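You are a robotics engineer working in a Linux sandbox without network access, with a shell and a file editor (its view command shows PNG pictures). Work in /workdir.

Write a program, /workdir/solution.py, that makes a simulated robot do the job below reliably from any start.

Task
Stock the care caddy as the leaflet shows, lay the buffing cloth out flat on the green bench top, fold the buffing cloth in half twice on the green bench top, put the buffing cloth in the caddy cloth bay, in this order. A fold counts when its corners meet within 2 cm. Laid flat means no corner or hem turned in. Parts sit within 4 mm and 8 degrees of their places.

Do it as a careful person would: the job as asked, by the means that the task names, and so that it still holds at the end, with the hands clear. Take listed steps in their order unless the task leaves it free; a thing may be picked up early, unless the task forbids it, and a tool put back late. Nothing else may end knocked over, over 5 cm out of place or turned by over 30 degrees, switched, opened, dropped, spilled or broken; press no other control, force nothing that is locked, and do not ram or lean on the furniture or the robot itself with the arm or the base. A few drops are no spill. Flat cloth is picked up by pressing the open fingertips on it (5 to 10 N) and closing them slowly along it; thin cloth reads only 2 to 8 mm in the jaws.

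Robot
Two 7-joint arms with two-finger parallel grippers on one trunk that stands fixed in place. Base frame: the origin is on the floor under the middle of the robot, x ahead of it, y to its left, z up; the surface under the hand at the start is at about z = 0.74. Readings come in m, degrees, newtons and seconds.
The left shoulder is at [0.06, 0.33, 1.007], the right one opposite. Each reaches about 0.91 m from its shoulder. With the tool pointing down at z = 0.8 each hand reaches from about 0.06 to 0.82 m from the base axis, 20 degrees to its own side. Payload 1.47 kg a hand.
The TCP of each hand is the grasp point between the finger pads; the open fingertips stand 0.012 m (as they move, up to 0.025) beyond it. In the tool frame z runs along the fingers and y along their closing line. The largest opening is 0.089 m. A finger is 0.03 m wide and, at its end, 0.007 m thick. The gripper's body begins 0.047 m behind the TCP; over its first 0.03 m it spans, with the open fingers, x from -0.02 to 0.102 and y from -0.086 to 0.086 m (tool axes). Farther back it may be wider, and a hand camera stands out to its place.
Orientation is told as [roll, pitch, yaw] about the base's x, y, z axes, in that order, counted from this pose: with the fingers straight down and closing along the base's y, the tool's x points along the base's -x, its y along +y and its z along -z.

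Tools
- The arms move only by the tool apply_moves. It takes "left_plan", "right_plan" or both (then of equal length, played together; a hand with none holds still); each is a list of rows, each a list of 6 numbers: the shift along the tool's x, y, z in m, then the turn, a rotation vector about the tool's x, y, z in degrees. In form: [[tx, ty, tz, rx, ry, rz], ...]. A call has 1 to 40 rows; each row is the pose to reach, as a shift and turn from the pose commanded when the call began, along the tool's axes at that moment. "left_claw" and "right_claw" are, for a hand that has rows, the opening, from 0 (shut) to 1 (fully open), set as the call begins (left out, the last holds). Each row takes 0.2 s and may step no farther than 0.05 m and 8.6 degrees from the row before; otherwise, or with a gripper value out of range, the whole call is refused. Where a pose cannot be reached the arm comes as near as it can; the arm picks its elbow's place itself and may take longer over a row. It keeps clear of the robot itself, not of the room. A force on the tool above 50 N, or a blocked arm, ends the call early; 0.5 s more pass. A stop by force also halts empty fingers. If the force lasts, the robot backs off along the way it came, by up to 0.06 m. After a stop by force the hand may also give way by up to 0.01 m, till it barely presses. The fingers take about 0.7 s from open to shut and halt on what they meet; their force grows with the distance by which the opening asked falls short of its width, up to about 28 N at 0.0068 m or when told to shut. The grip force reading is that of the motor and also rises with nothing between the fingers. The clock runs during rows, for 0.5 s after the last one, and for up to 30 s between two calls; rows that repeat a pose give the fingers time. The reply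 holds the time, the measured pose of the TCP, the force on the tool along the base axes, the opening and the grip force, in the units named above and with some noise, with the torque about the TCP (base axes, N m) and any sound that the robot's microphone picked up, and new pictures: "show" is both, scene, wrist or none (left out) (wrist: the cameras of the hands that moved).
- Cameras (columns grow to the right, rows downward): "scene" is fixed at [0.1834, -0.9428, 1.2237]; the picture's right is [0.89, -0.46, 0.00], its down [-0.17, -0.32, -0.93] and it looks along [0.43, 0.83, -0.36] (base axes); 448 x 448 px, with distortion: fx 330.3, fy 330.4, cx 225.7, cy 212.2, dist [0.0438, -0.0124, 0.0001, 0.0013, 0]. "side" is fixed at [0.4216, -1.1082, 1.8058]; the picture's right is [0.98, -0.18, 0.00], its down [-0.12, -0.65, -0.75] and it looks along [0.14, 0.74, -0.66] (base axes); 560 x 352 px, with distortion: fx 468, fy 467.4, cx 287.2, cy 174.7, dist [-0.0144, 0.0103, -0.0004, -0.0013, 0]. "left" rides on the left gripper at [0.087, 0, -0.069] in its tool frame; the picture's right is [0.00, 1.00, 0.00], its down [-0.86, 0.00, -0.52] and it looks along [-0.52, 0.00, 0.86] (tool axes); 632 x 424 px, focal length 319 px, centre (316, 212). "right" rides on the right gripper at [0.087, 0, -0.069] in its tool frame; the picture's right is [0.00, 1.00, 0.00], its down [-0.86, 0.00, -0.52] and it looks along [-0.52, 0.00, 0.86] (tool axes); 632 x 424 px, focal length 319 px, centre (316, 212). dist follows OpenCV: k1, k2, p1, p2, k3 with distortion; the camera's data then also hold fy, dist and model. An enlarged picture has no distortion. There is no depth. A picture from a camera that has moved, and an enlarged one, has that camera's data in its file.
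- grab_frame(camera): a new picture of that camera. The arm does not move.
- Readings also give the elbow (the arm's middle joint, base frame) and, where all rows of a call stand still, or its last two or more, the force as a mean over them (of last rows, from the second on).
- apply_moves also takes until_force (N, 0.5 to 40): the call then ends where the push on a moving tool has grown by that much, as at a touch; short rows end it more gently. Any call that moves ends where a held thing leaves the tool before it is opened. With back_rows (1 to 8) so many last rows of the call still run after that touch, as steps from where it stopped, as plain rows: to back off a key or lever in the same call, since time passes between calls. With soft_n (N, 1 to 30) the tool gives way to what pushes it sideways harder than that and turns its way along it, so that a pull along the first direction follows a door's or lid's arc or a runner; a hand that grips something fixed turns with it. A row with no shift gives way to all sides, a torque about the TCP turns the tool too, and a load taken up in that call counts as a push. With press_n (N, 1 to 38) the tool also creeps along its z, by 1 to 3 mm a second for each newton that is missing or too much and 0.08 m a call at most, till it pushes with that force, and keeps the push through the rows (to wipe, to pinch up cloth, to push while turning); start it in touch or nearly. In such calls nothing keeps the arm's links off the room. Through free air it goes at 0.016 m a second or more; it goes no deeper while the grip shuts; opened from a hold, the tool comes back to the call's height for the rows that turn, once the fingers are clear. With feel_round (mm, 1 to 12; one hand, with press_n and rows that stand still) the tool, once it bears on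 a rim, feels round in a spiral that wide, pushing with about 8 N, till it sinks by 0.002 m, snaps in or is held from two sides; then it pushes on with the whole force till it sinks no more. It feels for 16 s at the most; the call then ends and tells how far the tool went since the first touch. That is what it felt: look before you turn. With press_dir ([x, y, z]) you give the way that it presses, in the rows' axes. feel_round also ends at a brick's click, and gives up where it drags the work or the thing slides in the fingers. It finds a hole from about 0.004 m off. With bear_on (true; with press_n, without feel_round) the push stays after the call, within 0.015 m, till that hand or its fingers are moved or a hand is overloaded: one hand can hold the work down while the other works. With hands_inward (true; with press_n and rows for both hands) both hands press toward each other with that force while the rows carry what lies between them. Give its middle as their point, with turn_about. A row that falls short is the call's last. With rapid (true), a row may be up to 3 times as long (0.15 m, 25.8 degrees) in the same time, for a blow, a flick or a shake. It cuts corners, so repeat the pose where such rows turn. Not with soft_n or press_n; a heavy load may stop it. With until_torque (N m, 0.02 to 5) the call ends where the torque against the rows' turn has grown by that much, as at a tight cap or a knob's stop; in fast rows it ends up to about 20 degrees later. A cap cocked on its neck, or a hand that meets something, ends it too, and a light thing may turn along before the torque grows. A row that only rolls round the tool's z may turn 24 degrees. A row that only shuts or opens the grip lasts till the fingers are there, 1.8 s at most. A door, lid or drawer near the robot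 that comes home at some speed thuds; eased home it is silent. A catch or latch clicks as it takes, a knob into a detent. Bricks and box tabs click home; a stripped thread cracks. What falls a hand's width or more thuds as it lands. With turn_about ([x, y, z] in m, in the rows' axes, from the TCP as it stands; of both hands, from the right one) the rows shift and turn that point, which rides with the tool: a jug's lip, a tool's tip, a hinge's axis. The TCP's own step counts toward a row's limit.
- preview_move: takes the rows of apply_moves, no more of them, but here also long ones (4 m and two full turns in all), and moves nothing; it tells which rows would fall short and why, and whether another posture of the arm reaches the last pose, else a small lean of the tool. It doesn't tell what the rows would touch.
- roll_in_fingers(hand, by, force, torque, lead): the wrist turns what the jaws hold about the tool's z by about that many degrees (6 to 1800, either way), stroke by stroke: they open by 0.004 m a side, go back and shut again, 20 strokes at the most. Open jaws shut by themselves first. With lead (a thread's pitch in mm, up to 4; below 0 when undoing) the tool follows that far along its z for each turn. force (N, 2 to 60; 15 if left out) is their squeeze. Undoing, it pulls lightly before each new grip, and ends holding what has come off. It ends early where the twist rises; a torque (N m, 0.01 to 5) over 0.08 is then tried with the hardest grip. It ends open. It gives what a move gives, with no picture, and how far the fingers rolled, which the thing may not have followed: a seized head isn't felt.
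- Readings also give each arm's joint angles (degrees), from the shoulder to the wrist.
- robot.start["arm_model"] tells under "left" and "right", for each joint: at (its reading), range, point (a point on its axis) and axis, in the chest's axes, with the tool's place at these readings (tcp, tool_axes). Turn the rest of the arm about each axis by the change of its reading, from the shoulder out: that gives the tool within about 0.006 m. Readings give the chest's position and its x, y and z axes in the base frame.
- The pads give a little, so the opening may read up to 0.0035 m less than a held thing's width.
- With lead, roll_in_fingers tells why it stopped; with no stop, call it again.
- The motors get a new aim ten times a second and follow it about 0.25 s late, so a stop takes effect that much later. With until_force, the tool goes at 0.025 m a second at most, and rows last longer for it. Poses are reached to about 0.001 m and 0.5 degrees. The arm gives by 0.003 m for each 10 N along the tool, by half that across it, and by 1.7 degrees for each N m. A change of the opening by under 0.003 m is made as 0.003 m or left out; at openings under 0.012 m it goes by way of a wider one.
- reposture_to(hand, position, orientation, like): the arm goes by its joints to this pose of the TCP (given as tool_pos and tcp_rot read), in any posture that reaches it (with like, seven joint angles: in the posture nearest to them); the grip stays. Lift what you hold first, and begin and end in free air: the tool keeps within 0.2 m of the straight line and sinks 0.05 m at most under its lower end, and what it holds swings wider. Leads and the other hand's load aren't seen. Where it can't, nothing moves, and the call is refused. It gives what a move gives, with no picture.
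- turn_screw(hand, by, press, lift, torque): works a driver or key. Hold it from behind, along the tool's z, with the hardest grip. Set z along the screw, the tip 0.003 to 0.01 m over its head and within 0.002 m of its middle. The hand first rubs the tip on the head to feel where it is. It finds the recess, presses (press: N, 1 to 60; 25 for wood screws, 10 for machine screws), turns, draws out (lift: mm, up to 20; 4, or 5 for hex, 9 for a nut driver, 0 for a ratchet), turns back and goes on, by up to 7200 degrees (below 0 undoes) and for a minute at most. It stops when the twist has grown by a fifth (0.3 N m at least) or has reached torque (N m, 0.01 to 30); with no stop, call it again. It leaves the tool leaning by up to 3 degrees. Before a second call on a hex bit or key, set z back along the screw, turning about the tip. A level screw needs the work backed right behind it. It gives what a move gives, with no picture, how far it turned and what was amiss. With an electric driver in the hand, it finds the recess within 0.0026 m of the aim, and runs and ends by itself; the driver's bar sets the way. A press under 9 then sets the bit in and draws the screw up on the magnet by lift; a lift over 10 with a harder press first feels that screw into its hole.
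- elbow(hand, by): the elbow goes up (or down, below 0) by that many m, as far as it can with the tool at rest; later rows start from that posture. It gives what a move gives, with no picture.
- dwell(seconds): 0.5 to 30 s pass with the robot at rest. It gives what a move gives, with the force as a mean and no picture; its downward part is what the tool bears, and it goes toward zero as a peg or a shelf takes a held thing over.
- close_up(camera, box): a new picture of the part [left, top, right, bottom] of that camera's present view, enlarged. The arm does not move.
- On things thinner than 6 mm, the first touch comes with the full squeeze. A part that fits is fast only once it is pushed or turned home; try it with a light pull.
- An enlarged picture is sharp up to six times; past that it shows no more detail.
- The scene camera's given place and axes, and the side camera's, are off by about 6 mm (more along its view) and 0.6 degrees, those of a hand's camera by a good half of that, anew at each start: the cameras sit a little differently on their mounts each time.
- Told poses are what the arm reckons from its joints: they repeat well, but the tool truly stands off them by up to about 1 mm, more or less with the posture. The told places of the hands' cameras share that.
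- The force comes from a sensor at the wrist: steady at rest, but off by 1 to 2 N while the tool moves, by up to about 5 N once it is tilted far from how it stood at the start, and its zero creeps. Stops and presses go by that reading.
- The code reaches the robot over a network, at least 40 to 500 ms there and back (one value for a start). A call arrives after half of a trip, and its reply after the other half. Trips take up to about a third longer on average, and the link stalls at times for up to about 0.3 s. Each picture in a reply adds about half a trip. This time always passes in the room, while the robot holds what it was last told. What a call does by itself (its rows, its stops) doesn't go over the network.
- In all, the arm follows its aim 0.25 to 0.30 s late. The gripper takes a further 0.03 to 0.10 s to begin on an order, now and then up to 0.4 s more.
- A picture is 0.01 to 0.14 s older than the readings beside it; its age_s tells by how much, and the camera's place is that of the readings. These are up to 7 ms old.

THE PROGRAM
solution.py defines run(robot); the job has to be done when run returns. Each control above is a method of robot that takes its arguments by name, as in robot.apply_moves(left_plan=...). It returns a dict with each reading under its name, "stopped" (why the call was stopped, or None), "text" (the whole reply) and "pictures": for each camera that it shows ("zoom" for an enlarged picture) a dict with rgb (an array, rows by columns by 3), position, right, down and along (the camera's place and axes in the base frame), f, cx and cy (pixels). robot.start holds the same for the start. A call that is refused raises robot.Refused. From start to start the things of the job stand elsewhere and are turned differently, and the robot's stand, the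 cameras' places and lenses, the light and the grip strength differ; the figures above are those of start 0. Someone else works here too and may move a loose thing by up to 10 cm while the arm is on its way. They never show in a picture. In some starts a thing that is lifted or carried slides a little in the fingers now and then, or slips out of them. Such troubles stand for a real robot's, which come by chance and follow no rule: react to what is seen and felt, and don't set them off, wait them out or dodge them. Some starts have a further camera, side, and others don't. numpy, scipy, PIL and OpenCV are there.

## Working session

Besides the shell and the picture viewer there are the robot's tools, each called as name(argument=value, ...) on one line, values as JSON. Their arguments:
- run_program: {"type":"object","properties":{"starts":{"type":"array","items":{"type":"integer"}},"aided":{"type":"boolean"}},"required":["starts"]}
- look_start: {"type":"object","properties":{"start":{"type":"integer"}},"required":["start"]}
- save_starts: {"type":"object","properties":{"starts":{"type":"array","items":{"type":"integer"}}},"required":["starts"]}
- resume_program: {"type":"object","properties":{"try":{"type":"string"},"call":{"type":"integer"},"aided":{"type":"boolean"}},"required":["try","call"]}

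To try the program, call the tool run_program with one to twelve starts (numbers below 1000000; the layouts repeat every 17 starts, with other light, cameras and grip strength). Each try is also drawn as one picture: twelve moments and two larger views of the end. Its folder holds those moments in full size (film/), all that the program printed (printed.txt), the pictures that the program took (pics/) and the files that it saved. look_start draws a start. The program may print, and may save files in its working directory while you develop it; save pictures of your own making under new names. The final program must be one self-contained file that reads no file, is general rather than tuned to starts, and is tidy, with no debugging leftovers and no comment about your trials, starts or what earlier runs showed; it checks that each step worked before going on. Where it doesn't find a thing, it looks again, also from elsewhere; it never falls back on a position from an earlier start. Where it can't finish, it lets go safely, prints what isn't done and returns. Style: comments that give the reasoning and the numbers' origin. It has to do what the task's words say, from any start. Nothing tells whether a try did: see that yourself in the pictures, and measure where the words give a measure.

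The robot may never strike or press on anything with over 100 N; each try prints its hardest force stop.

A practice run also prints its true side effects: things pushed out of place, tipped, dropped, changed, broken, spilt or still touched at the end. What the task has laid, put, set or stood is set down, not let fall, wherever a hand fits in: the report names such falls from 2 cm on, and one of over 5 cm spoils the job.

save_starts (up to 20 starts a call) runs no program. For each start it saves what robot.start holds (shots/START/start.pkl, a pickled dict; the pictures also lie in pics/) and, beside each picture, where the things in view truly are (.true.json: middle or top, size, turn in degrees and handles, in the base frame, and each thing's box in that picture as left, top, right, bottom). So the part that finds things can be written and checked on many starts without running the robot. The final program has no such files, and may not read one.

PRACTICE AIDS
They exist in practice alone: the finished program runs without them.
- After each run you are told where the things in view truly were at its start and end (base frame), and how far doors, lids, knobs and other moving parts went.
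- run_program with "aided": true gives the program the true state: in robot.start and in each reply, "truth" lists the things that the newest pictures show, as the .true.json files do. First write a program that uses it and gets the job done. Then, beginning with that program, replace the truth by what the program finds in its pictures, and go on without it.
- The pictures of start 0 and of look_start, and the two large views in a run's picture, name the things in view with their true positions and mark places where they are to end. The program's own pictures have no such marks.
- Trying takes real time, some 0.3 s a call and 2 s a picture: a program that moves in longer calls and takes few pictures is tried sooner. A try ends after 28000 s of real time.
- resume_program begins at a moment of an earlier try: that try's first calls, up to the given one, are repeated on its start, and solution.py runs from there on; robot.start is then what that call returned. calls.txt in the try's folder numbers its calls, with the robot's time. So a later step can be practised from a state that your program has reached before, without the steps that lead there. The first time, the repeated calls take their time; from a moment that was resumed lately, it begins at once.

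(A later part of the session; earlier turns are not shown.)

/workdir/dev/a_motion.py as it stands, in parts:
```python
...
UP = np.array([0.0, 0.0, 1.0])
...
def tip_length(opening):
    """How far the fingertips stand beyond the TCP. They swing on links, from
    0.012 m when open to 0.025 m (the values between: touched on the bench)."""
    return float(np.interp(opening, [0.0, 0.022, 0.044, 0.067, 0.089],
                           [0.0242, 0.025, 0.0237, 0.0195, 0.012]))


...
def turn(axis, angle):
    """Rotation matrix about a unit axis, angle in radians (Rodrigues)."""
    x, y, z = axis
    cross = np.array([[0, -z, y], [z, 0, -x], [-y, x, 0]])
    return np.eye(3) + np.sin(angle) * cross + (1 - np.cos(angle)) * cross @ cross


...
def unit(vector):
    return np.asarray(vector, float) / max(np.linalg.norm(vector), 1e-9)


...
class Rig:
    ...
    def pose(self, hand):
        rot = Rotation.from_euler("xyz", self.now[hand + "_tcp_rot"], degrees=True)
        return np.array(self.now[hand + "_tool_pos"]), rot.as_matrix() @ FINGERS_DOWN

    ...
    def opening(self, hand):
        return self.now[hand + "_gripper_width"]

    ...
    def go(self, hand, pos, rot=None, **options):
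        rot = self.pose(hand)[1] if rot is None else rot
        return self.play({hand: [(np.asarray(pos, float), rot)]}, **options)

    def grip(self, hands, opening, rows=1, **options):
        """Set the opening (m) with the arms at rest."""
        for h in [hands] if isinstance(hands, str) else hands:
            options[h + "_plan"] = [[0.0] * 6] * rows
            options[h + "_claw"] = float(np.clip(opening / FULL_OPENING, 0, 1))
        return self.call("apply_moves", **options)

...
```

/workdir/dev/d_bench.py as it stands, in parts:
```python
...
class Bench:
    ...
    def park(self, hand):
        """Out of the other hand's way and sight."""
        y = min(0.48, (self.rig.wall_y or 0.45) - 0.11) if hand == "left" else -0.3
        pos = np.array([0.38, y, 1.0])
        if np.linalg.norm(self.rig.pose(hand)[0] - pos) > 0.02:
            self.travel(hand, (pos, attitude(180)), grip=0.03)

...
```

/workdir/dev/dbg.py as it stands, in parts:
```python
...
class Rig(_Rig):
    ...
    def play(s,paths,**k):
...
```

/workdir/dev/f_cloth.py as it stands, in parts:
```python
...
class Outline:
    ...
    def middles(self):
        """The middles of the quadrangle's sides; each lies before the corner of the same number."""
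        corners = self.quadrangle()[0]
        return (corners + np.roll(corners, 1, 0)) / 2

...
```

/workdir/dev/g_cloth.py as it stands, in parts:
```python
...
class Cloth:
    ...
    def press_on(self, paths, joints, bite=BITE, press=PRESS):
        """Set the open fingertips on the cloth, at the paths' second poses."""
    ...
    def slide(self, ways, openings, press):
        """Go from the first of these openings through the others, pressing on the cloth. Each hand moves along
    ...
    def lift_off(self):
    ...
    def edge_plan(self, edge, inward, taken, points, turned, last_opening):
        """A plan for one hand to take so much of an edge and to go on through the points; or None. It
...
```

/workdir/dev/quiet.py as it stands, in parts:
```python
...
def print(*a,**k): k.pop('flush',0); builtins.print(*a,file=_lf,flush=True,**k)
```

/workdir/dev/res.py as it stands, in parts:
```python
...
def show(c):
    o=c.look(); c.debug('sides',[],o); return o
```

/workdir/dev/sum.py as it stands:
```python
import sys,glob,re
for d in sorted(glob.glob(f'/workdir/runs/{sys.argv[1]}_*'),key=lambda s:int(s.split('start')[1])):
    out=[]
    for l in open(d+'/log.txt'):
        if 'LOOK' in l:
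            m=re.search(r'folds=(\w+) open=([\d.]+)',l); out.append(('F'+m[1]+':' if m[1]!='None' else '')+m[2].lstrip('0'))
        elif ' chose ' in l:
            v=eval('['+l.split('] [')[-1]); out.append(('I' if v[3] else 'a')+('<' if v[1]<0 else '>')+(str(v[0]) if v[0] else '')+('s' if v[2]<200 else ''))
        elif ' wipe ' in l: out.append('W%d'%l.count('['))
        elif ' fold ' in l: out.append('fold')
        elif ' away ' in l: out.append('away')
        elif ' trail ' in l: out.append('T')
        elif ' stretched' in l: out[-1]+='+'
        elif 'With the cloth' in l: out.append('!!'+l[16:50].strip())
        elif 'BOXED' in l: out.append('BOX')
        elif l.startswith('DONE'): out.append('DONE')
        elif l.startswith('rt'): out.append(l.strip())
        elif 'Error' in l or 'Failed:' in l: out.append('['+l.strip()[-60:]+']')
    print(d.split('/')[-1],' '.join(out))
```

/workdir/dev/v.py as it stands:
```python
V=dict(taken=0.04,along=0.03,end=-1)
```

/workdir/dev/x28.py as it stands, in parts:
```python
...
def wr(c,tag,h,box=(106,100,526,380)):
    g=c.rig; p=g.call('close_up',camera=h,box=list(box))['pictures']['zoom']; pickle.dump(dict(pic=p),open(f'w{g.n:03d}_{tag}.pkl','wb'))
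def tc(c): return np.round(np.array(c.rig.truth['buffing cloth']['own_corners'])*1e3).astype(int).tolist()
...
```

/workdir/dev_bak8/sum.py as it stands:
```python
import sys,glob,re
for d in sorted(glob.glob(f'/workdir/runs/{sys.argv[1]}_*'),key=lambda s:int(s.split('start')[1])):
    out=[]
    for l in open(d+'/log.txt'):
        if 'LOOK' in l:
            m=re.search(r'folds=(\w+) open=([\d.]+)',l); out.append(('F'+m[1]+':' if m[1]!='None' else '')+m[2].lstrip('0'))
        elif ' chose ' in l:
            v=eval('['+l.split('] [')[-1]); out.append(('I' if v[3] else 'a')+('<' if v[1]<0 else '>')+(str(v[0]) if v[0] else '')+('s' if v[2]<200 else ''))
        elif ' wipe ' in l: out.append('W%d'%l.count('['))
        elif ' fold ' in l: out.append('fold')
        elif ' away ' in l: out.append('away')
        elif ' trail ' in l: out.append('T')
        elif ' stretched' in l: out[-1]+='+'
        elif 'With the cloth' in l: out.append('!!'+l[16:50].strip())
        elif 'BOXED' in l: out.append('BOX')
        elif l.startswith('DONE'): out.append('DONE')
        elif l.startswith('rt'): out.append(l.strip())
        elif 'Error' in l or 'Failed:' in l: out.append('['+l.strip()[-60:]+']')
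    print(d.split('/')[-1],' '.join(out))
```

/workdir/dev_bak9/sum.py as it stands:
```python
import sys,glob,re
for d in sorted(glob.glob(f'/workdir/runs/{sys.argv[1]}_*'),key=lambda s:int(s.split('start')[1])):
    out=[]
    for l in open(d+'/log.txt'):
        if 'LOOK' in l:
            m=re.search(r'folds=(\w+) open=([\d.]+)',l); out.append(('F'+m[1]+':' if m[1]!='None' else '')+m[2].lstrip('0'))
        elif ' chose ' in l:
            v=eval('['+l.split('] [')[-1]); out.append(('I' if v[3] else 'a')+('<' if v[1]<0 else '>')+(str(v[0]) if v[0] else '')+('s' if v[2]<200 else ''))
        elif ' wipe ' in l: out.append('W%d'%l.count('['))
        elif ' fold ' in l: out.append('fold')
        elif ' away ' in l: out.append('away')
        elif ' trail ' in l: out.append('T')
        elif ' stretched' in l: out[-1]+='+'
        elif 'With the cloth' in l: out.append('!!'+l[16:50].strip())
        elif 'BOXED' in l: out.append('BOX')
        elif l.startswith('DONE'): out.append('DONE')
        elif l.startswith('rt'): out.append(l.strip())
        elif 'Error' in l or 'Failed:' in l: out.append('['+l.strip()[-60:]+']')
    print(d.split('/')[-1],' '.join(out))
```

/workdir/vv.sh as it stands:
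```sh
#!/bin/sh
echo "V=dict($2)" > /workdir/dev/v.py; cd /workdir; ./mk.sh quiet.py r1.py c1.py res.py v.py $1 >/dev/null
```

View /workdir/v/a.png

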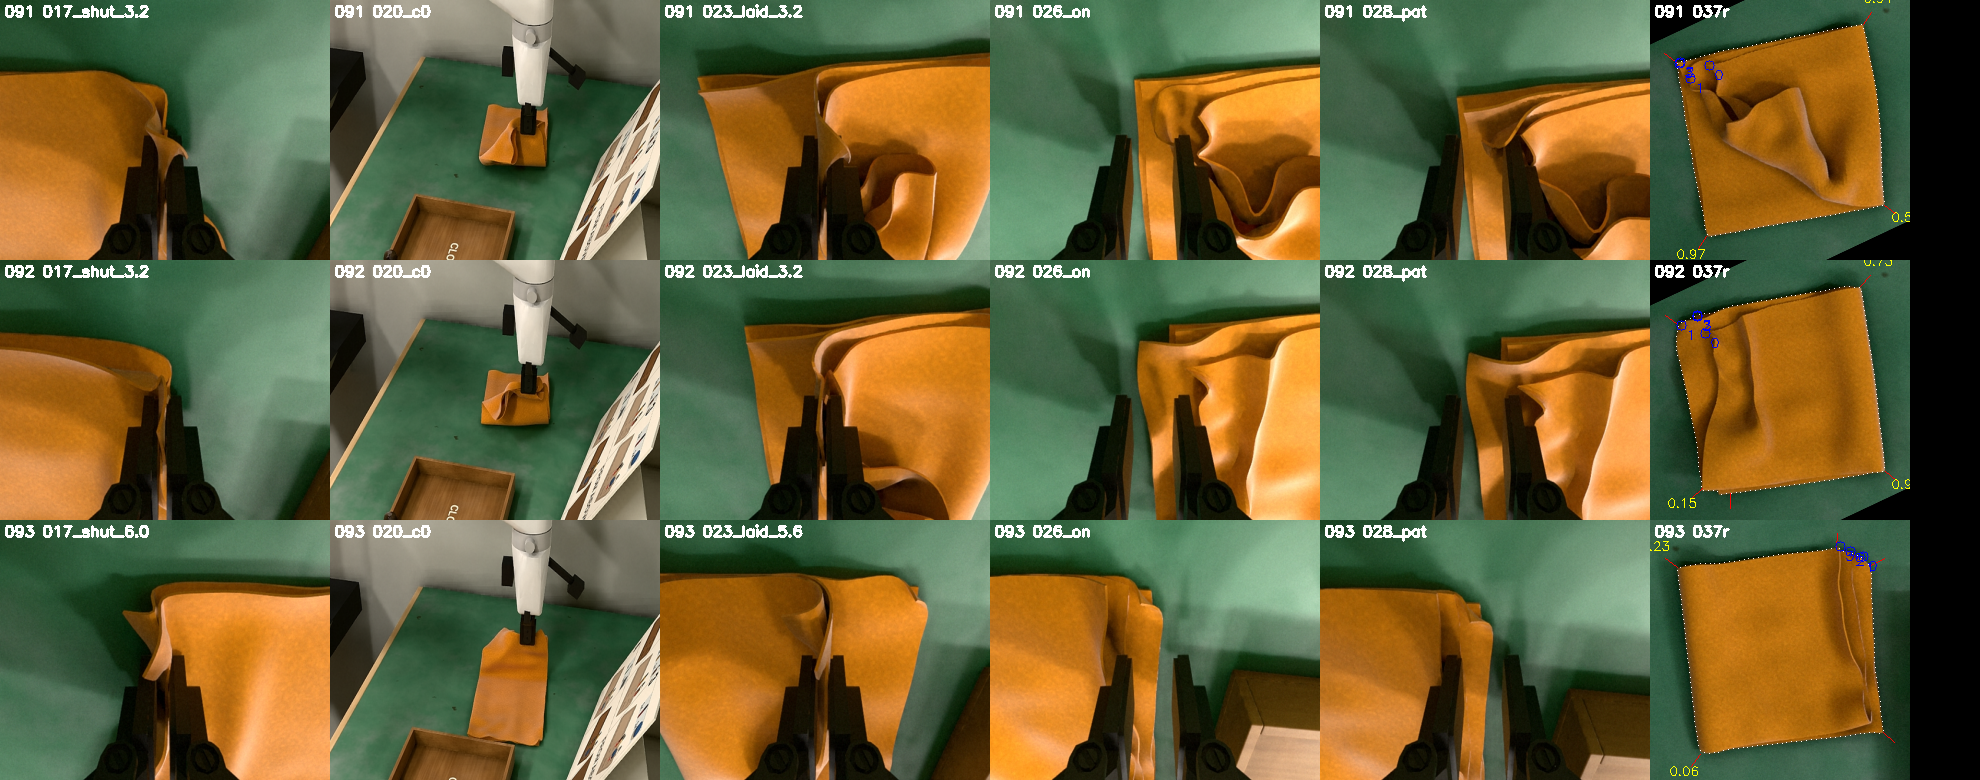

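```bash
cd /workdir; cat runs/084_*/log.txt | cut -c1-200; cat >> dev/x28.py <<'E'
def scoop2(c,plan,ways,taken,dz,press,cap=0.2,n=0.009):
    g=c.rig; bite=taken+c.BESIDE; base={h:p[1][1] for h,p in plan[0].items()}
    tilt=lambda h,o:turn(np.cross(ways[h],UP),np.arcsin(min(dz/(o+0.007),cap)))@base[h]
    P={h:[p[0],(p[1][0]+tip_length(bite)*(base[h]-tilt(h,bite))[:,2],tilt(h,bite))] for h,p in plan[0].items()}
    c.press_on(P,plan[1],bite=bite,press=press); ops=np.linspace(bite,0,int(bite/n)+2); out=[]
    for a,o in zip(ops,ops[1:]):
        paths={}
        for h,w in ways.items():
            pos,rot=g.pose(h); r2=tilt(h,o); s=np.sign(rot[:,1]@w)
            out.append(round(float(np.array(g.now[h+'_wrist_torque'])@np.cross(w,UP)/max(abs(g.now[h+'_wrist_force'][2]),0.1)/(a/2+0.004)),1))
            paths[h]=[(pos+rot@(0,s*a/2,tip_length(a))-r2@(0,s*o/2,tip_length(o)),r2)]
        g.play(paths,step=0.01,grip=o,hold=1,anyway=True,press_n=press)
    g.grip(list(ways),0,rows=4,press_n=press); print('share',out,[g.opening(h) for h in ways])
def tries(c,b,g):
    c.folds=1; o=show(c); print(V); m=o.middles(); b.park('right'); h='left'
    ends=sorted(max(m[0::2],m[1::2],key=lambda e:np.linalg.norm(e[0]-e[1])),key=lambda p:p[1])
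    for k,(end,along,taken,dz,press) in enumerate(V['tries']):
        hem,target=ends[end],ends[1-end]; way=unit(target-hem); hem=hem+(along,0,0)
        plan=c.edge_plan(hem,way,taken,[hem+0.03*UP+0.04*way],0,0.02); (h,P),=plan[0].items()
        scoop2(c,plan,{h:way},taken,dz,press); w1=g.opening(h)
        d=0.03*UP+0.012*way; g.go(h,g.pose(h)[0]+d,step=0.01,anyway=True); w2=g.opening(h)
        wr(c,f'{k}_{w1*1e3:.1f}_{w2*1e3:.1f}',h,(166,140,466,340)); print((end,along,taken,dz,press),w1,w2,tc(c))
        g.go(h,g.pose(h)[0]-d,step=0.01,anyway=True)
        c.slide({h:-way},np.linspace(0.012,taken+0.012,3),3); c.lift_off()
    show(c)
E
./vv.sh x28.py "tries=[(0,0,0.03,0.004,7),(1,0,0.03,0.006,7)]"
```

```text
tries 05:23:52
#4 t=352 LOOK folds=1 open=0.51 whole=True sides [149, 293, 149, 297] stray 8 mid [593, 165] truth [[665, 19, 745], [664, 15, 742], [660, 310, 742], [662, 310, 749]] 0.51 0.752 apart 7
{'tries': [(0, 0, 0.07, 0.078, 2, 8), (1, 0, 0.055, 0.063, 3, 8), (0, 0, 0.19, 0.085, 0, 10)]}
(0, 0, 0.07, 0.078, 2, 8) 0.006 0.006 [[642, 66, 783], [641, 75, 764], [662, 312, 742], [664, 313, 750]]
(1, 0, 0.055, 0.063, 3, 8) 0.01 0.004 [[662, 50, 741], [651, 49, 741], [646, 273, 783], [658, 270, 790]]
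(0, 0, 0.19, 0.085, 0, 10) 0.0043 0.004 [[658, 174, 742], [651, 159, 746], [635, 309, 769], [649, 292, 753]]
#83 t=452 LOOK folds=1 open=0.40 whole=True sides [141, 236, 147, 245] stray 13 mid [585, 204] truth [[661, 88, 743], [655, 79, 743], [639, 308, 769], [652, 290, 753]] 0.41 0.769 apart 27
rt 228 101.10000000000002 05:27:37
```

resume_program(try="088_start2", call=230, aided=true)

```text
start 2: the program ran to its end; ended at 430 s after 37 calls; force stops 0; side effects: none; picture: runs/094_start2/film.png
truly, at the start (base frame, m): guitar polish bottle middle [0.354, -0.129, 0.796], turned 0.0 degrees; lemon oil bottle middle [0.486, 0.029, 0.789], turned -49.0 degrees; fret paste tin middle [0.429, -0.204, 0.753], turned -172.0 degrees; string cleaner stick middle [0.405, -0.314, 0.78], turned -56.0 degrees; fret eraser middle [0.359, 0.0, 0.754], turned -66.0 degrees; dusting brush middle [0.546, 0.051, 0.79], turned -124.0 degrees; buffing cloth middle [0.515, 0.221, 0.758], its own corners [[0.478, 0.229, 0.741], [0.504, 0.122, 0.741], [0.451, 0.195, 0.745], [0.596, 0.329, 0.741]], 23% lying open; green bench top top [0.727, 0.035, 0.74], turned 90.0 degrees; caddy cloth bay top [0.582, -0.136, 0.746], turned 90.0 degrees; care caddy middle [0.582, -0.202, 0.757], turned -90.0 degrees
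truly, at the end (base frame, m): guitar polish bottle middle [0.648, -0.329, 0.804], turned 0.0 degrees; lemon oil bottle middle [0.648, -0.261, 0.797], turned 10.0 degrees; fret paste tin middle [0.581, -0.33, 0.775], turned -13.0 degrees; string cleaner stick middle [0.586, -0.261, 0.788], turned 34.0 degrees; fret eraser middle [0.516, -0.329, 0.774], turned -90.0 degrees; dusting brush middle [0.523, -0.26, 0.798], turned -84.0 degrees; buffing cloth middle [0.626, 0.25, 0.745], its own corners [[0.673, 0.31, 0.761], [0.689, 0.319, 0.743], [0.696, 0.318, 0.746], [0.697, 0.319, 0.741]], 25% lying open; green bench top top [0.727, 0.035, 0.74], turned 90.0 degrees; caddy cloth bay top [0.582, -0.136, 0.746], turned 90.0 degrees
```

```bash
cd /workdir; ./vv.sh x28.py "tries=[(0,0,0.04,0.005,7),(1,0,0.04,0.0035,7)]"
```

```text
(no output)
```

resume_program(try="088_start2", call=230, aided=true)

```text
start 2: the program ran to its end; ended at 430 s after 37 calls; force stops 0; side effects: none; picture: runs/095_start2/film.png
truly, at the start (base frame, m): guitar polish bottle middle [0.354, -0.129, 0.796], turned 0.0 degrees; lemon oil bottle middle [0.486, 0.029, 0.789], turned -49.0 degrees; fret paste tin middle [0.429, -0.204, 0.753], turned -172.0 degrees; string cleaner stick middle [0.405, -0.314, 0.78], turned -56.0 degrees; fret eraser middle [0.359, 0.0, 0.754], turned -66.0 degrees; dusting brush middle [0.546, 0.051, 0.79], turned -124.0 degrees; buffing cloth middle [0.515, 0.221, 0.758], its own corners [[0.478, 0.229, 0.741], [0.504, 0.122, 0.741], [0.451, 0.195, 0.745], [0.596, 0.329, 0.741]], 23% lying open; green bench top top [0.727, 0.035, 0.74], turned 90.0 degrees; caddy cloth bay top [0.582, -0.136, 0.746], turned 90.0 degrees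; care caddy middle [0.582, -0.202, 0.757], turned -90.0 degrees
truly, at the end (base frame, m): guitar polish bottle middle [0.648, -0.329, 0.804], turned 0.0 degrees; lemon oil bottle middle [0.648, -0.261, 0.797], turned 10.0 degrees; fret paste tin middle [0.581, -0.33, 0.775], turned -13.0 degrees; string cleaner stick middle [0.586, -0.261, 0.788], turned 34.0 degrees; fret eraser middle [0.516, -0.329, 0.774], turned -90.0 degrees; dusting brush middle [0.523, -0.26, 0.798], turned -84.0 degrees; buffing cloth middle [0.629, 0.25, 0.745], its own corners [[0.677, 0.327, 0.748], [0.688, 0.325, 0.741], [0.692, 0.319, 0.747], [0.694, 0.32, 0.741]], 26% lying open; green bench top top [0.727, 0.035, 0.74], turned 90.0 degrees; caddy cloth bay top [0.582, -0.136, 0.746], turned 90.0 degrees
```

```bash
cd /workdir; S=600x400 python3 dev/rows.py 094 095
```

```text
094 #4 t=386 LOOK folds=1 open=0.50 whole=True sides [146, 296, 147, 299] stray 10 mid [636, 163] truth [[720, 25, 741], [718, 28, 751], [691, 312, 753], [693, 315, 743]] 0.51 0.754 apart 11
{'tries': [(0, 0, 0.03, 0.004, 7), (1, 0, 0.03, 0.006, 7)]}
0 [[687, 120, 822], [693, 109, 824], [693, 311, 753], [696, 314, 744]] 220 [([637.0, 135.0, 807.0], 0.0036)]
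[[664, 246, 772], [687, 250, 772], [694, 317, 752], [697, 319, 744]]
[[673, 310, 762], [688, 319, 745], [695, 317, 749], [697, 319, 743]]
[[672, 310, 764], [689, 319, 743], [697, 317, 745], [697, 319, 741]]
#37 t=430 LOOK folds=2 open=0.25 whole=True sides [146, 146, 148, 149] stray 7 mid [624, 250] truth [[673, 310, 761], [689, 319, 743], [696, 318, 746], [697, 319, 741]] 0.25 0.773 apart 33

095 #4 t=386 LOOK folds=1 open=0.50 whole=True sides [146, 296, 147, 299] stray 9 mid [636, 163] truth [[720, 25, 741], [718, 28, 751], [691, 312, 753], [693, 315, 743]] 0.51 0.754 apart 11
{'tries': [(0, 0, 0.04, 0.005, 7), (1, 0, 0.04, 0.0035, 7)]}
0 [[685, 125, 811], [695, 118, 829], [692, 308, 753], [694, 311, 744]] 211 [([637.0, 135.0, 808.0], 0.004)]
[[672, 258, 760], [684, 252, 779], [690, 318, 752], [694, 320, 744]]
[[675, 327, 753], [686, 325, 741], [692, 319, 748], [694, 320, 742]]
[[676, 327, 750], [688, 325, 741], [693, 318, 748], [695, 319, 741]]
#37 t=430 LOOK folds=2 open=0.26 whole=True sides [147, 148, 149, 153] stray 11 mid [626, 253] truth [[677, 327, 748], [688, 325, 741], [692, 319, 747], [694, 320, 741]] 0.26 0.76 apart 20
```

View /workdir/v/a.png

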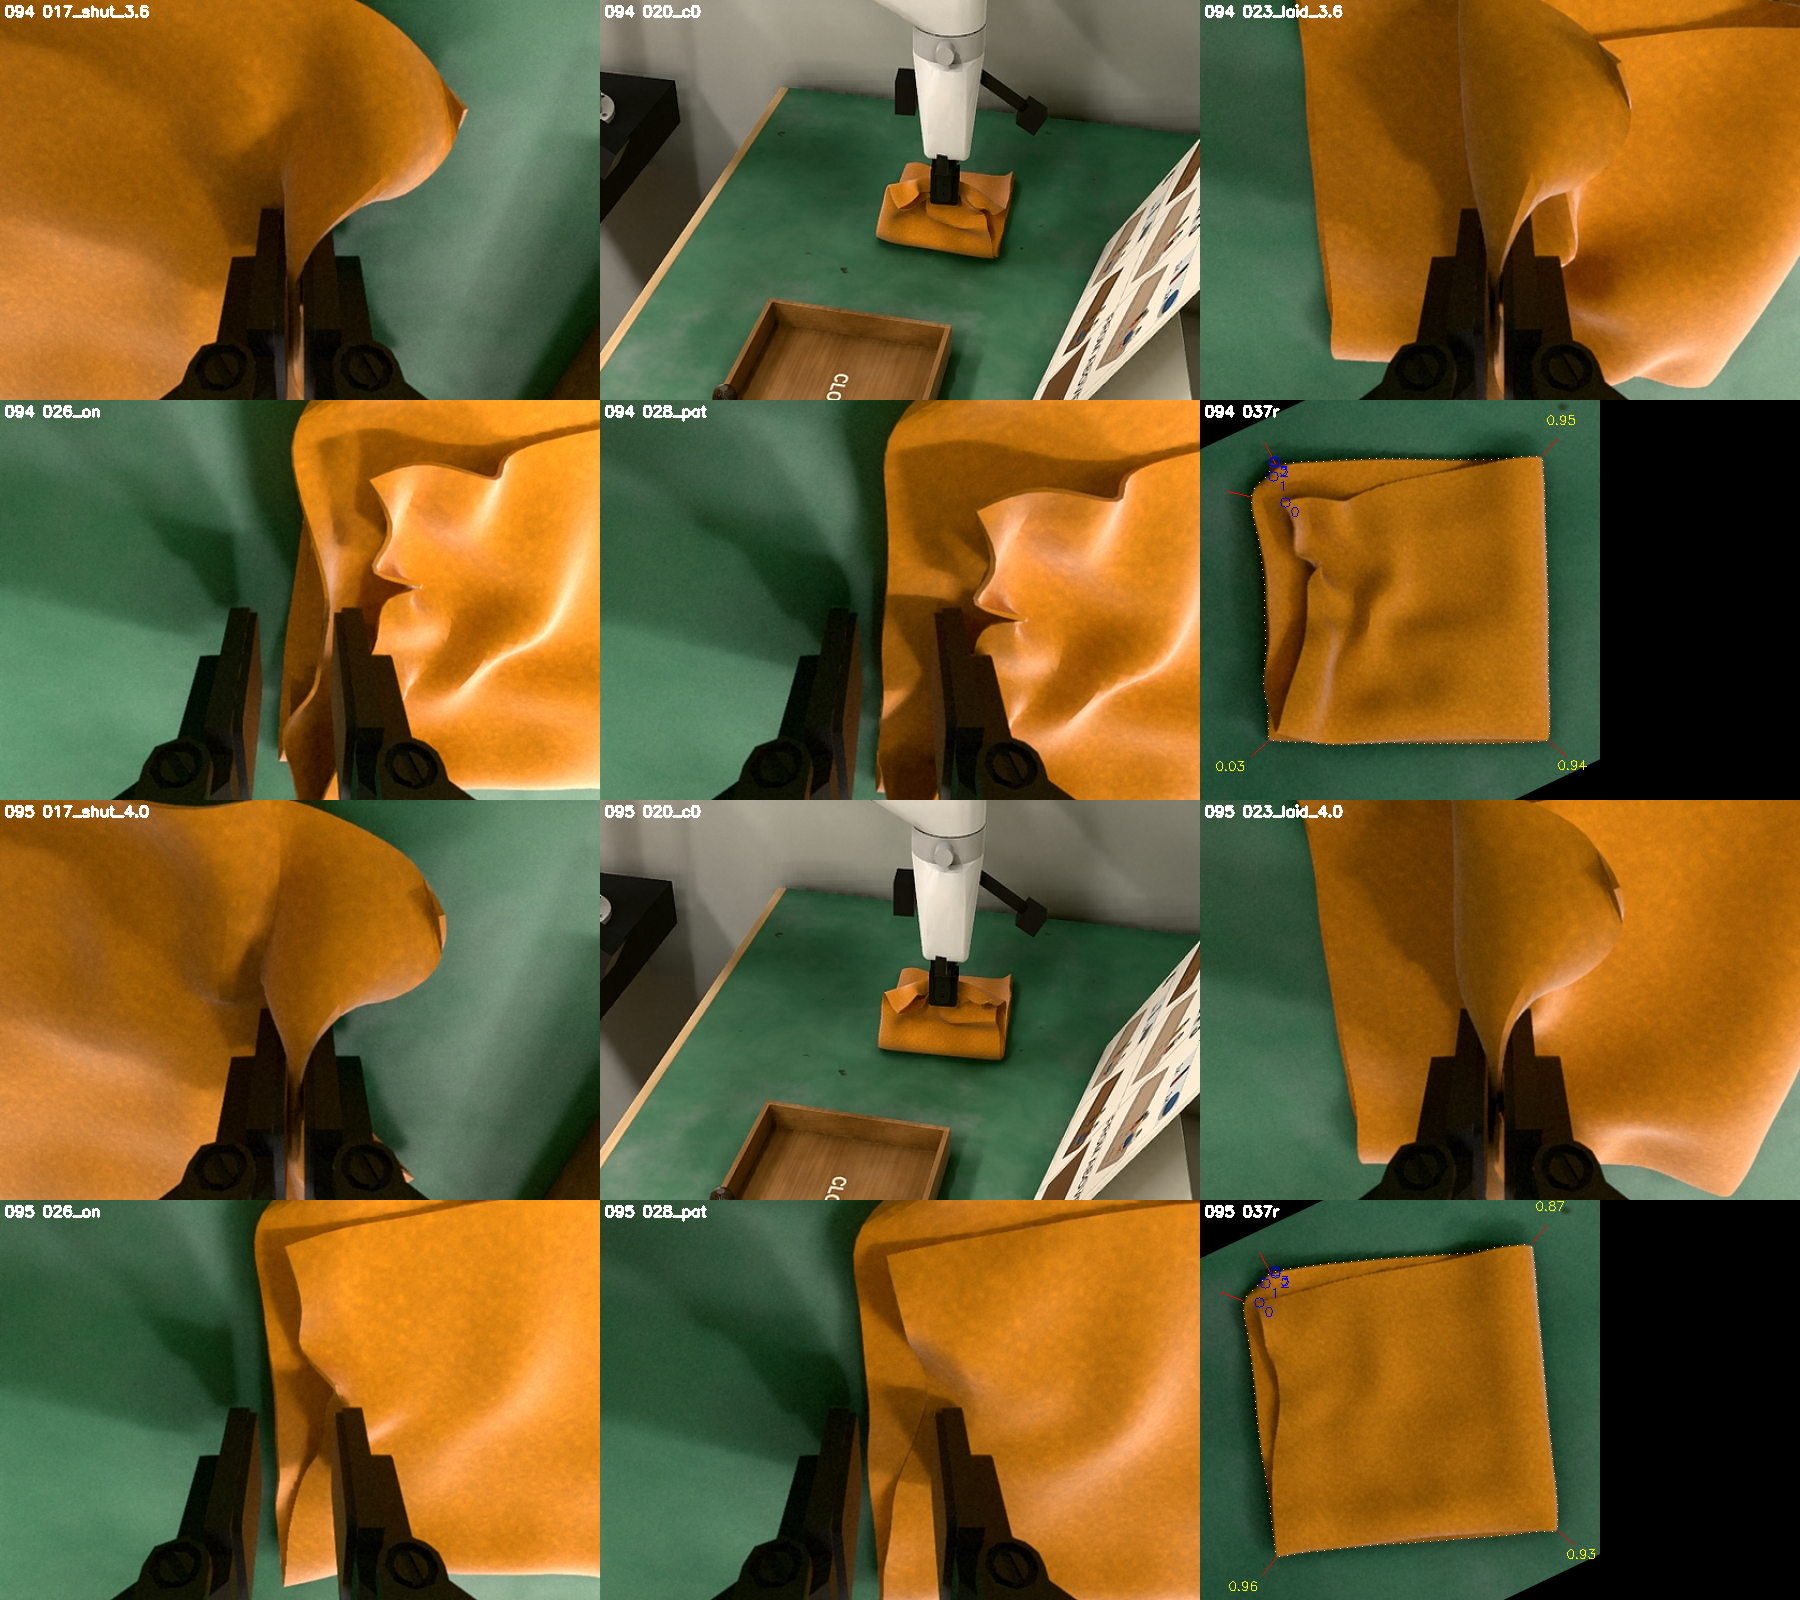

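```bash
cd /workdir; python3 dev/mkres.py 088/2@230=tries; ./vv.sh x28.py "tries=[(0,0,0.03,0.004,7),(1,0,0.03,0.006,7)]"
```

```text
[(382.7, 'tries')]
```

resume_program(try="088_start2", call=230, aided=true)

```text
start 2: the program ran to its end; ended at 448 s after 47 calls; force stops 0; side effects: none; picture: runs/096_start2/film.png
truly, at the start (base frame, m): guitar polish bottle middle [0.354, -0.129, 0.796], turned 0.0 degrees; lemon oil bottle middle [0.486, 0.029, 0.789], turned -49.0 degrees; fret paste tin middle [0.429, -0.204, 0.753], turned -172.0 degrees; string cleaner stick middle [0.405, -0.314, 0.78], turned -56.0 degrees; fret eraser middle [0.359, 0.0, 0.754], turned -66.0 degrees; dusting brush middle [0.546, 0.051, 0.79], turned -124.0 degrees; buffing cloth middle [0.515, 0.221, 0.758], its own corners [[0.478, 0.229, 0.741], [0.504, 0.122, 0.741], [0.451, 0.195, 0.745], [0.596, 0.329, 0.741]], 23% lying open; green bench top top [0.727, 0.035, 0.74], turned 90.0 degrees; caddy cloth bay top [0.582, -0.136, 0.746], turned 90.0 degrees; care caddy middle [0.582, -0.202, 0.757], turned -90.0 degrees
truly, at the end (base frame, m): guitar polish bottle middle [0.648, -0.329, 0.804], turned 0.0 degrees; lemon oil bottle middle [0.648, -0.261, 0.797], turned 10.0 degrees; fret paste tin middle [0.581, -0.33, 0.775], turned -13.0 degrees; string cleaner stick middle [0.586, -0.261, 0.788], turned 34.0 degrees; fret eraser middle [0.516, -0.329, 0.774], turned -90.0 degrees; dusting brush middle [0.523, -0.26, 0.798], turned -84.0 degrees; buffing cloth middle [0.641, 0.143, 0.743], its own corners [[0.708, 0.003, 0.742], [0.716, 0.012, 0.753], [0.692, 0.292, 0.752], [0.694, 0.295, 0.743]], 49% lying open; green bench top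 top [0.727, 0.035, 0.74], turned 90.0 degrees; caddy cloth bay top [0.582, -0.136, 0.746], turned 90.0 degrees
```

```bash
cd /workdir; ./vv.sh x28.py "tries=[(0,0,0.04,0.005,7),(1,0,0.04,0.0035,7)]"
```

```text
(no output)
```

resume_program(try="088_start2", call=230, aided=true)

```text
start 2: the program ran to its end; ended at 452 s after 49 calls; force stops 0; side effects: none; picture: runs/097_start2/film.png
truly, at the start (base frame, m): guitar polish bottle middle [0.354, -0.129, 0.796], turned 0.0 degrees; lemon oil bottle middle [0.486, 0.029, 0.789], turned -49.0 degrees; fret paste tin middle [0.429, -0.204, 0.753], turned -172.0 degrees; string cleaner stick middle [0.405, -0.314, 0.78], turned -56.0 degrees; fret eraser middle [0.359, 0.0, 0.754], turned -66.0 degrees; dusting brush middle [0.546, 0.051, 0.79], turned -124.0 degrees; buffing cloth middle [0.515, 0.221, 0.758], its own corners [[0.478, 0.229, 0.741], [0.504, 0.122, 0.741], [0.451, 0.195, 0.745], [0.596, 0.329, 0.741]], 23% lying open; green bench top top [0.727, 0.035, 0.74], turned 90.0 degrees; caddy cloth bay top [0.582, -0.136, 0.746], turned 90.0 degrees; care caddy middle [0.582, -0.202, 0.757], turned -90.0 degrees
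truly, at the end (base frame, m): guitar polish bottle middle [0.648, -0.329, 0.804], turned 0.0 degrees; lemon oil bottle middle [0.648, -0.261, 0.797], turned 10.0 degrees; fret paste tin middle [0.581, -0.33, 0.775], turned -13.0 degrees; string cleaner stick middle [0.586, -0.261, 0.788], turned 34.0 degrees; fret eraser middle [0.516, -0.329, 0.774], turned -90.0 degrees; dusting brush middle [0.523, -0.26, 0.798], turned -84.0 degrees; buffing cloth middle [0.642, 0.157, 0.743], its own corners [[0.721, 0.021, 0.743], [0.723, 0.031, 0.753], [0.685, 0.309, 0.752], [0.682, 0.312, 0.741]], 49% lying open; green bench top top [0.727, 0.035, 0.74], turned 90.0 degrees; caddy cloth bay top [0.582, -0.136, 0.746], turned 90.0 degrees
```

```bash
cd /workdir; S=540x360 python3 dev/rows.py 096 097
```

```text
096 #4 t=386 LOOK folds=1 open=0.50 whole=True sides [146, 297, 147, 299] stray 9 mid [636, 163] truth [[720, 25, 741], [718, 28, 751], [691, 312, 753], [693, 315, 743]] 0.51 0.754 apart 11
{'tries': [(0, 0, 0.03, 0.004, 7), (1, 0, 0.03, 0.006, 7)]}
share [-0.8, -1.3, -0.8, 0.3, -0.4] [0.0029]
(0, 0, 0.03, 0.004, 7) 0.0029 0.0029 [[687, 33, 756], [702, 48, 774], [691, 311, 753], [693, 314, 744]]
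share [-0.7, -1.2, -1.2, -0.9, 2.5] [0.0072]
(1, 0, 0.03, 0.006, 7) 0.0072 0.0019 [[708, 3, 742], [716, 12, 753], [691, 289, 761], [692, 292, 757]]
#47 t=447 LOOK folds=1 open=0.49 whole=True sides [147, 294, 148, 291] stray 9 mid [638, 145] truth [[708, 3, 742], [716, 12, 753], [692, 292, 752], [694, 295, 743]] 0.49 0.761 apart 16

097 #4 t=386 LOOK folds=1 open=0.50 whole=True sides [146, 297, 147, 299] stray 9 mid [636, 163] truth [[720, 25, 741], [718, 28, 751], [691, 312, 753], [693, 315, 743]] 0.51 0.754 apart 11
{'tries': [(0, 0, 0.04, 0.005, 7), (1, 0, 0.04, 0.0035, 7)]}
share [-1.0, -1.2, -1.0, -0.9, -0.4, 0.6] [0.0103]
(0, 0, 0.04, 0.005, 7) 0.0103 0.0103 [[694, 43, 776], [702, 51, 776], [691, 312, 753], [693, 315, 743]]
share [-0.9, -0.9, -1.4, -1.0, -0.5, -0.6] [0.0089]
(1, 0, 0.04, 0.0035, 7) 0.0089 0.006 [[721, 21, 743], [723, 31, 753], [677, 283, 796], [671, 297, 778]]
#49 t=451 LOOK folds=1 open=0.48 whole=True sides [146, 287, 149, 286] stray 9 mid [638, 158] truth [[721, 21, 743], [723, 31, 753], [685, 309, 752], [682, 312, 741]] 0.49 0.757 apart 14
```

View /workdir/v/a.png

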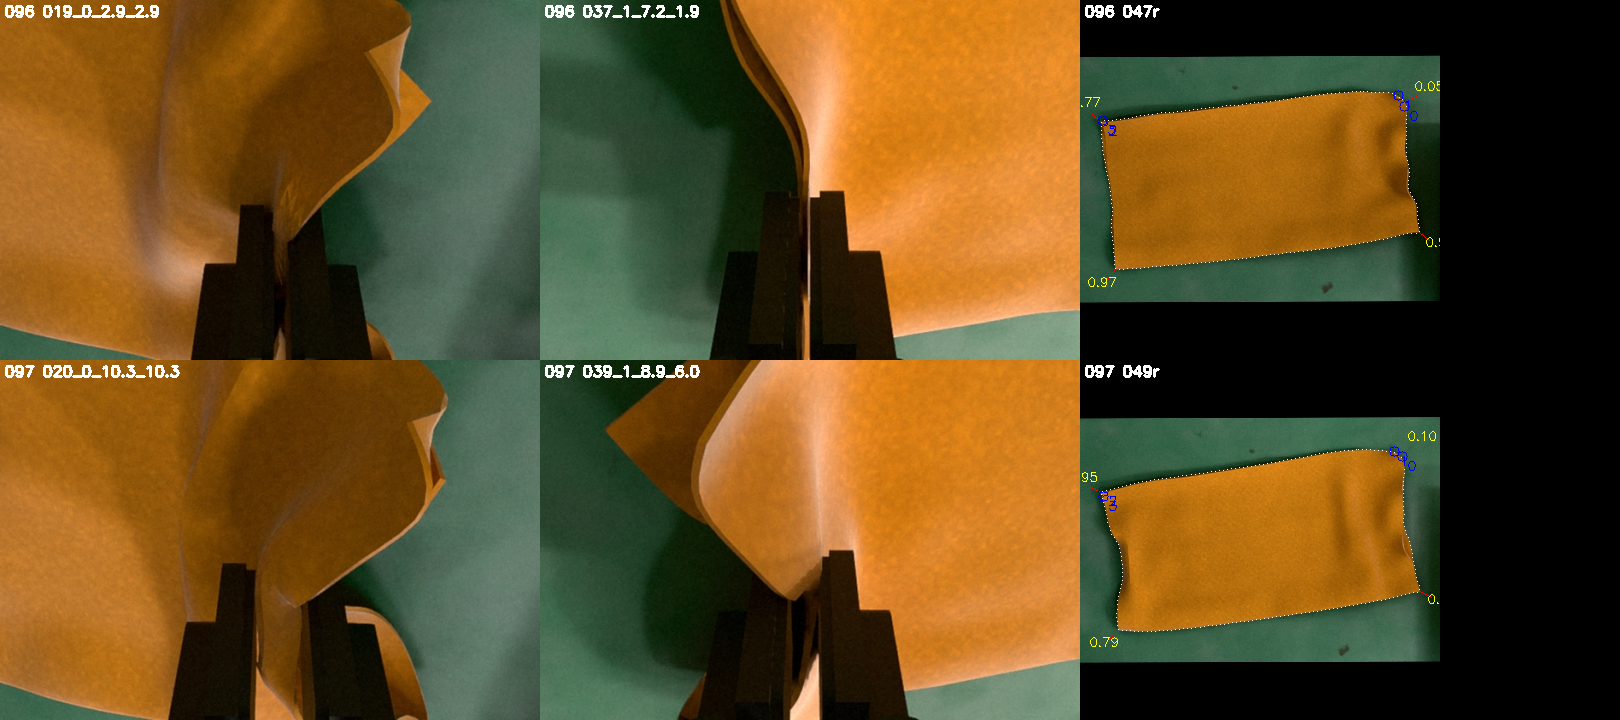

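```bash
cd /workdir; python3 dev/sum.py 083; N=245 TOP=1 python3 dev/story.py 083/18:0:325 083/22:0:318 083/24:0:440 083/20:0:520
```

```text
083_start17 .26 a>+ .24 a>+ .24 T .35 a>+ .44 a>+ .83 W2 .85 W1 .92 W2 .94 W2 .93 W1 .87 a>+ .36 T .57 a>+ .66 a>+ .85 W2 .97 W1 .99 W1 .99 W1 .99 a>+ .81 W2 [<run_path>.Failed: the cloth is not folded and in its bay] rt 1416 903.9 []
083_start18 .21 a>s+ .37 a>45+ .67 a>+ .85 W2++ .99 W1 .99 a>+ .86 W2+++ .95 W1 .94 W1 .94 a<+ .86 W2 1.00 fold F1:.50 F1:.50 F2:.31 W1 F2:.28 W1 F2:.28 a>s+ .27 a>s+ .34 a>s+ .31 a<45+ [<run_path>.Failed: the cloth is not folded and in its bay] rt 1424 928.3 []
083_start19 .24 a>+ .63 a>+ .84 W2 .96 W1 .99 fold F1:.51 F2:.25 away F2:.23 DONE rt 611 483.1 []
083_start20 .23 a>+ .23 a<90+ .46 a<90+ BOX .58 a>+ .56 a>45+ .80 W2 .88 W1 .98 fold F1:.51 F2:.25 !!neither hand has a clear way to th F2:.25 away F2:.23 T .35 a>+ .45 a>+ .39 a<45+ .44 T .45 a<+ .52 a>+ .38 a>+ .80 W2 [<run_path>.Failed: the cloth is not folded and in its bay] rt 1600 968.2 []
083_start21 .24 a>+ .23 a>90+ .26 T .41 a<+ .30 a>45s+ .30 T .37 a<+ .28 a>90+ .37 T .42 a>+ .59 a>+ .79 W2 .95 W2 .96 W1 .97 W1 .97 a<+ .86 W2 .96 W2 .98 fold F1:.51 [<run_path>.Failed: the cloth is not folded and in its bay] rt 1451 914.1 []
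083_start22 .21 a>+ .22 a>90+ .40 a>+ .38 a>+ .64 a<+ .84 W1 .91 W1 .93 W2 .89 a<+ .90 W2 .99 fold F1:.49 F2:.31 W1 F2:.31 W1++++ F2:.31 a>+ .53 a>+ .40 a>+ .59 a<+ .51 a>+ .40 T [<run_path>.Failed: the cloth is not folded and in its bay] rt 1550 926.4 []
083_start23 .21 a>+ .25 a>45+ .57 a>45+ .71 a<+ .81 W2 .86 W1 .83 W1 .79 a<90+ BOX BOX BOX !!there is no clear way for the left BOX BOX BOX !!there is no clear way for the left .86 W2 .92 W2 .95 W1 .96 W1+++ .96 a<+ .81 W2 .90 W1 .90 W1 .88 a>+ .86 W2 [<run_path>.Failed: the cloth is not folded and in its bay] rt 1301 969.1 []
083_start24 .24 a>+ .27 a>90+ .31 a>45+ .57 a>+ .81 W1 .94 W2+++ .94 W1 .95 W2+ .96 W1 .97 W1++ .97 a>+ .78 W2 .88 W1 .88 W1 .86 a<+ .85 W2 .98 fold F1:.51 F2:.26 away F2:.24 DONE rt 1502 950.9 []
083_start25 .21 a>+ .24 a>+ .48 a<+ .45 a<+ .50 T .35 a>+ .23 a>90+ .28 T .33 a>+ .36 a<45+ .68 a<45s+ .43 a>+ .34 T .36 a>+ .30 a>+ .28 T .20 a>+ .21 a>+ .21 T .33 a>+ [<run_path>.Failed: the cloth is not folded and in its bay] rt 2096 1122.0 []
083_start26 .22 a>+ .42 a>+ .47 a<+ .39 a>+ .47 T .48 a>+ .40 a>+ .57 a>+ .51 a<+ .55 T .54 a<+ .63 a<+ .82 W2 .91 W1 1.03 W1 1.03 W1 1.03 a<90+ .91 W2 1.00 fold F1:.50 [<run_path>.Failed: the cloth is not folded and in its bay] rt 1571 969.3 []
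083_start27 .19 a>s+ .21 a<45+ .43 a>+ .31 a<45+ BOX BOX .38 T .27 a<45+ .36 a>s+ .26 a>90+ .32 T .30 a>s+ .26 a>s+ .25 T .38 a<+ .41 a<45+ .36 T .39 a>s+ .32 a>45+ .29 T .20 a<45+ .45 a>45+ [<run_path>.Failed: the cloth is not folded and in its bay] rt 2021 1079.5 []
083_start28 .27 a>s+ .25 a<s+ .36 a<s+ .27 a<s+ .22 T .46 a<s+ .65 a<+ .82 W2 .91 W2 .96 W1 .98 fold F1:.49 F2:.25 away F2:.24 DONE rt 1299 871.1 []
60
```

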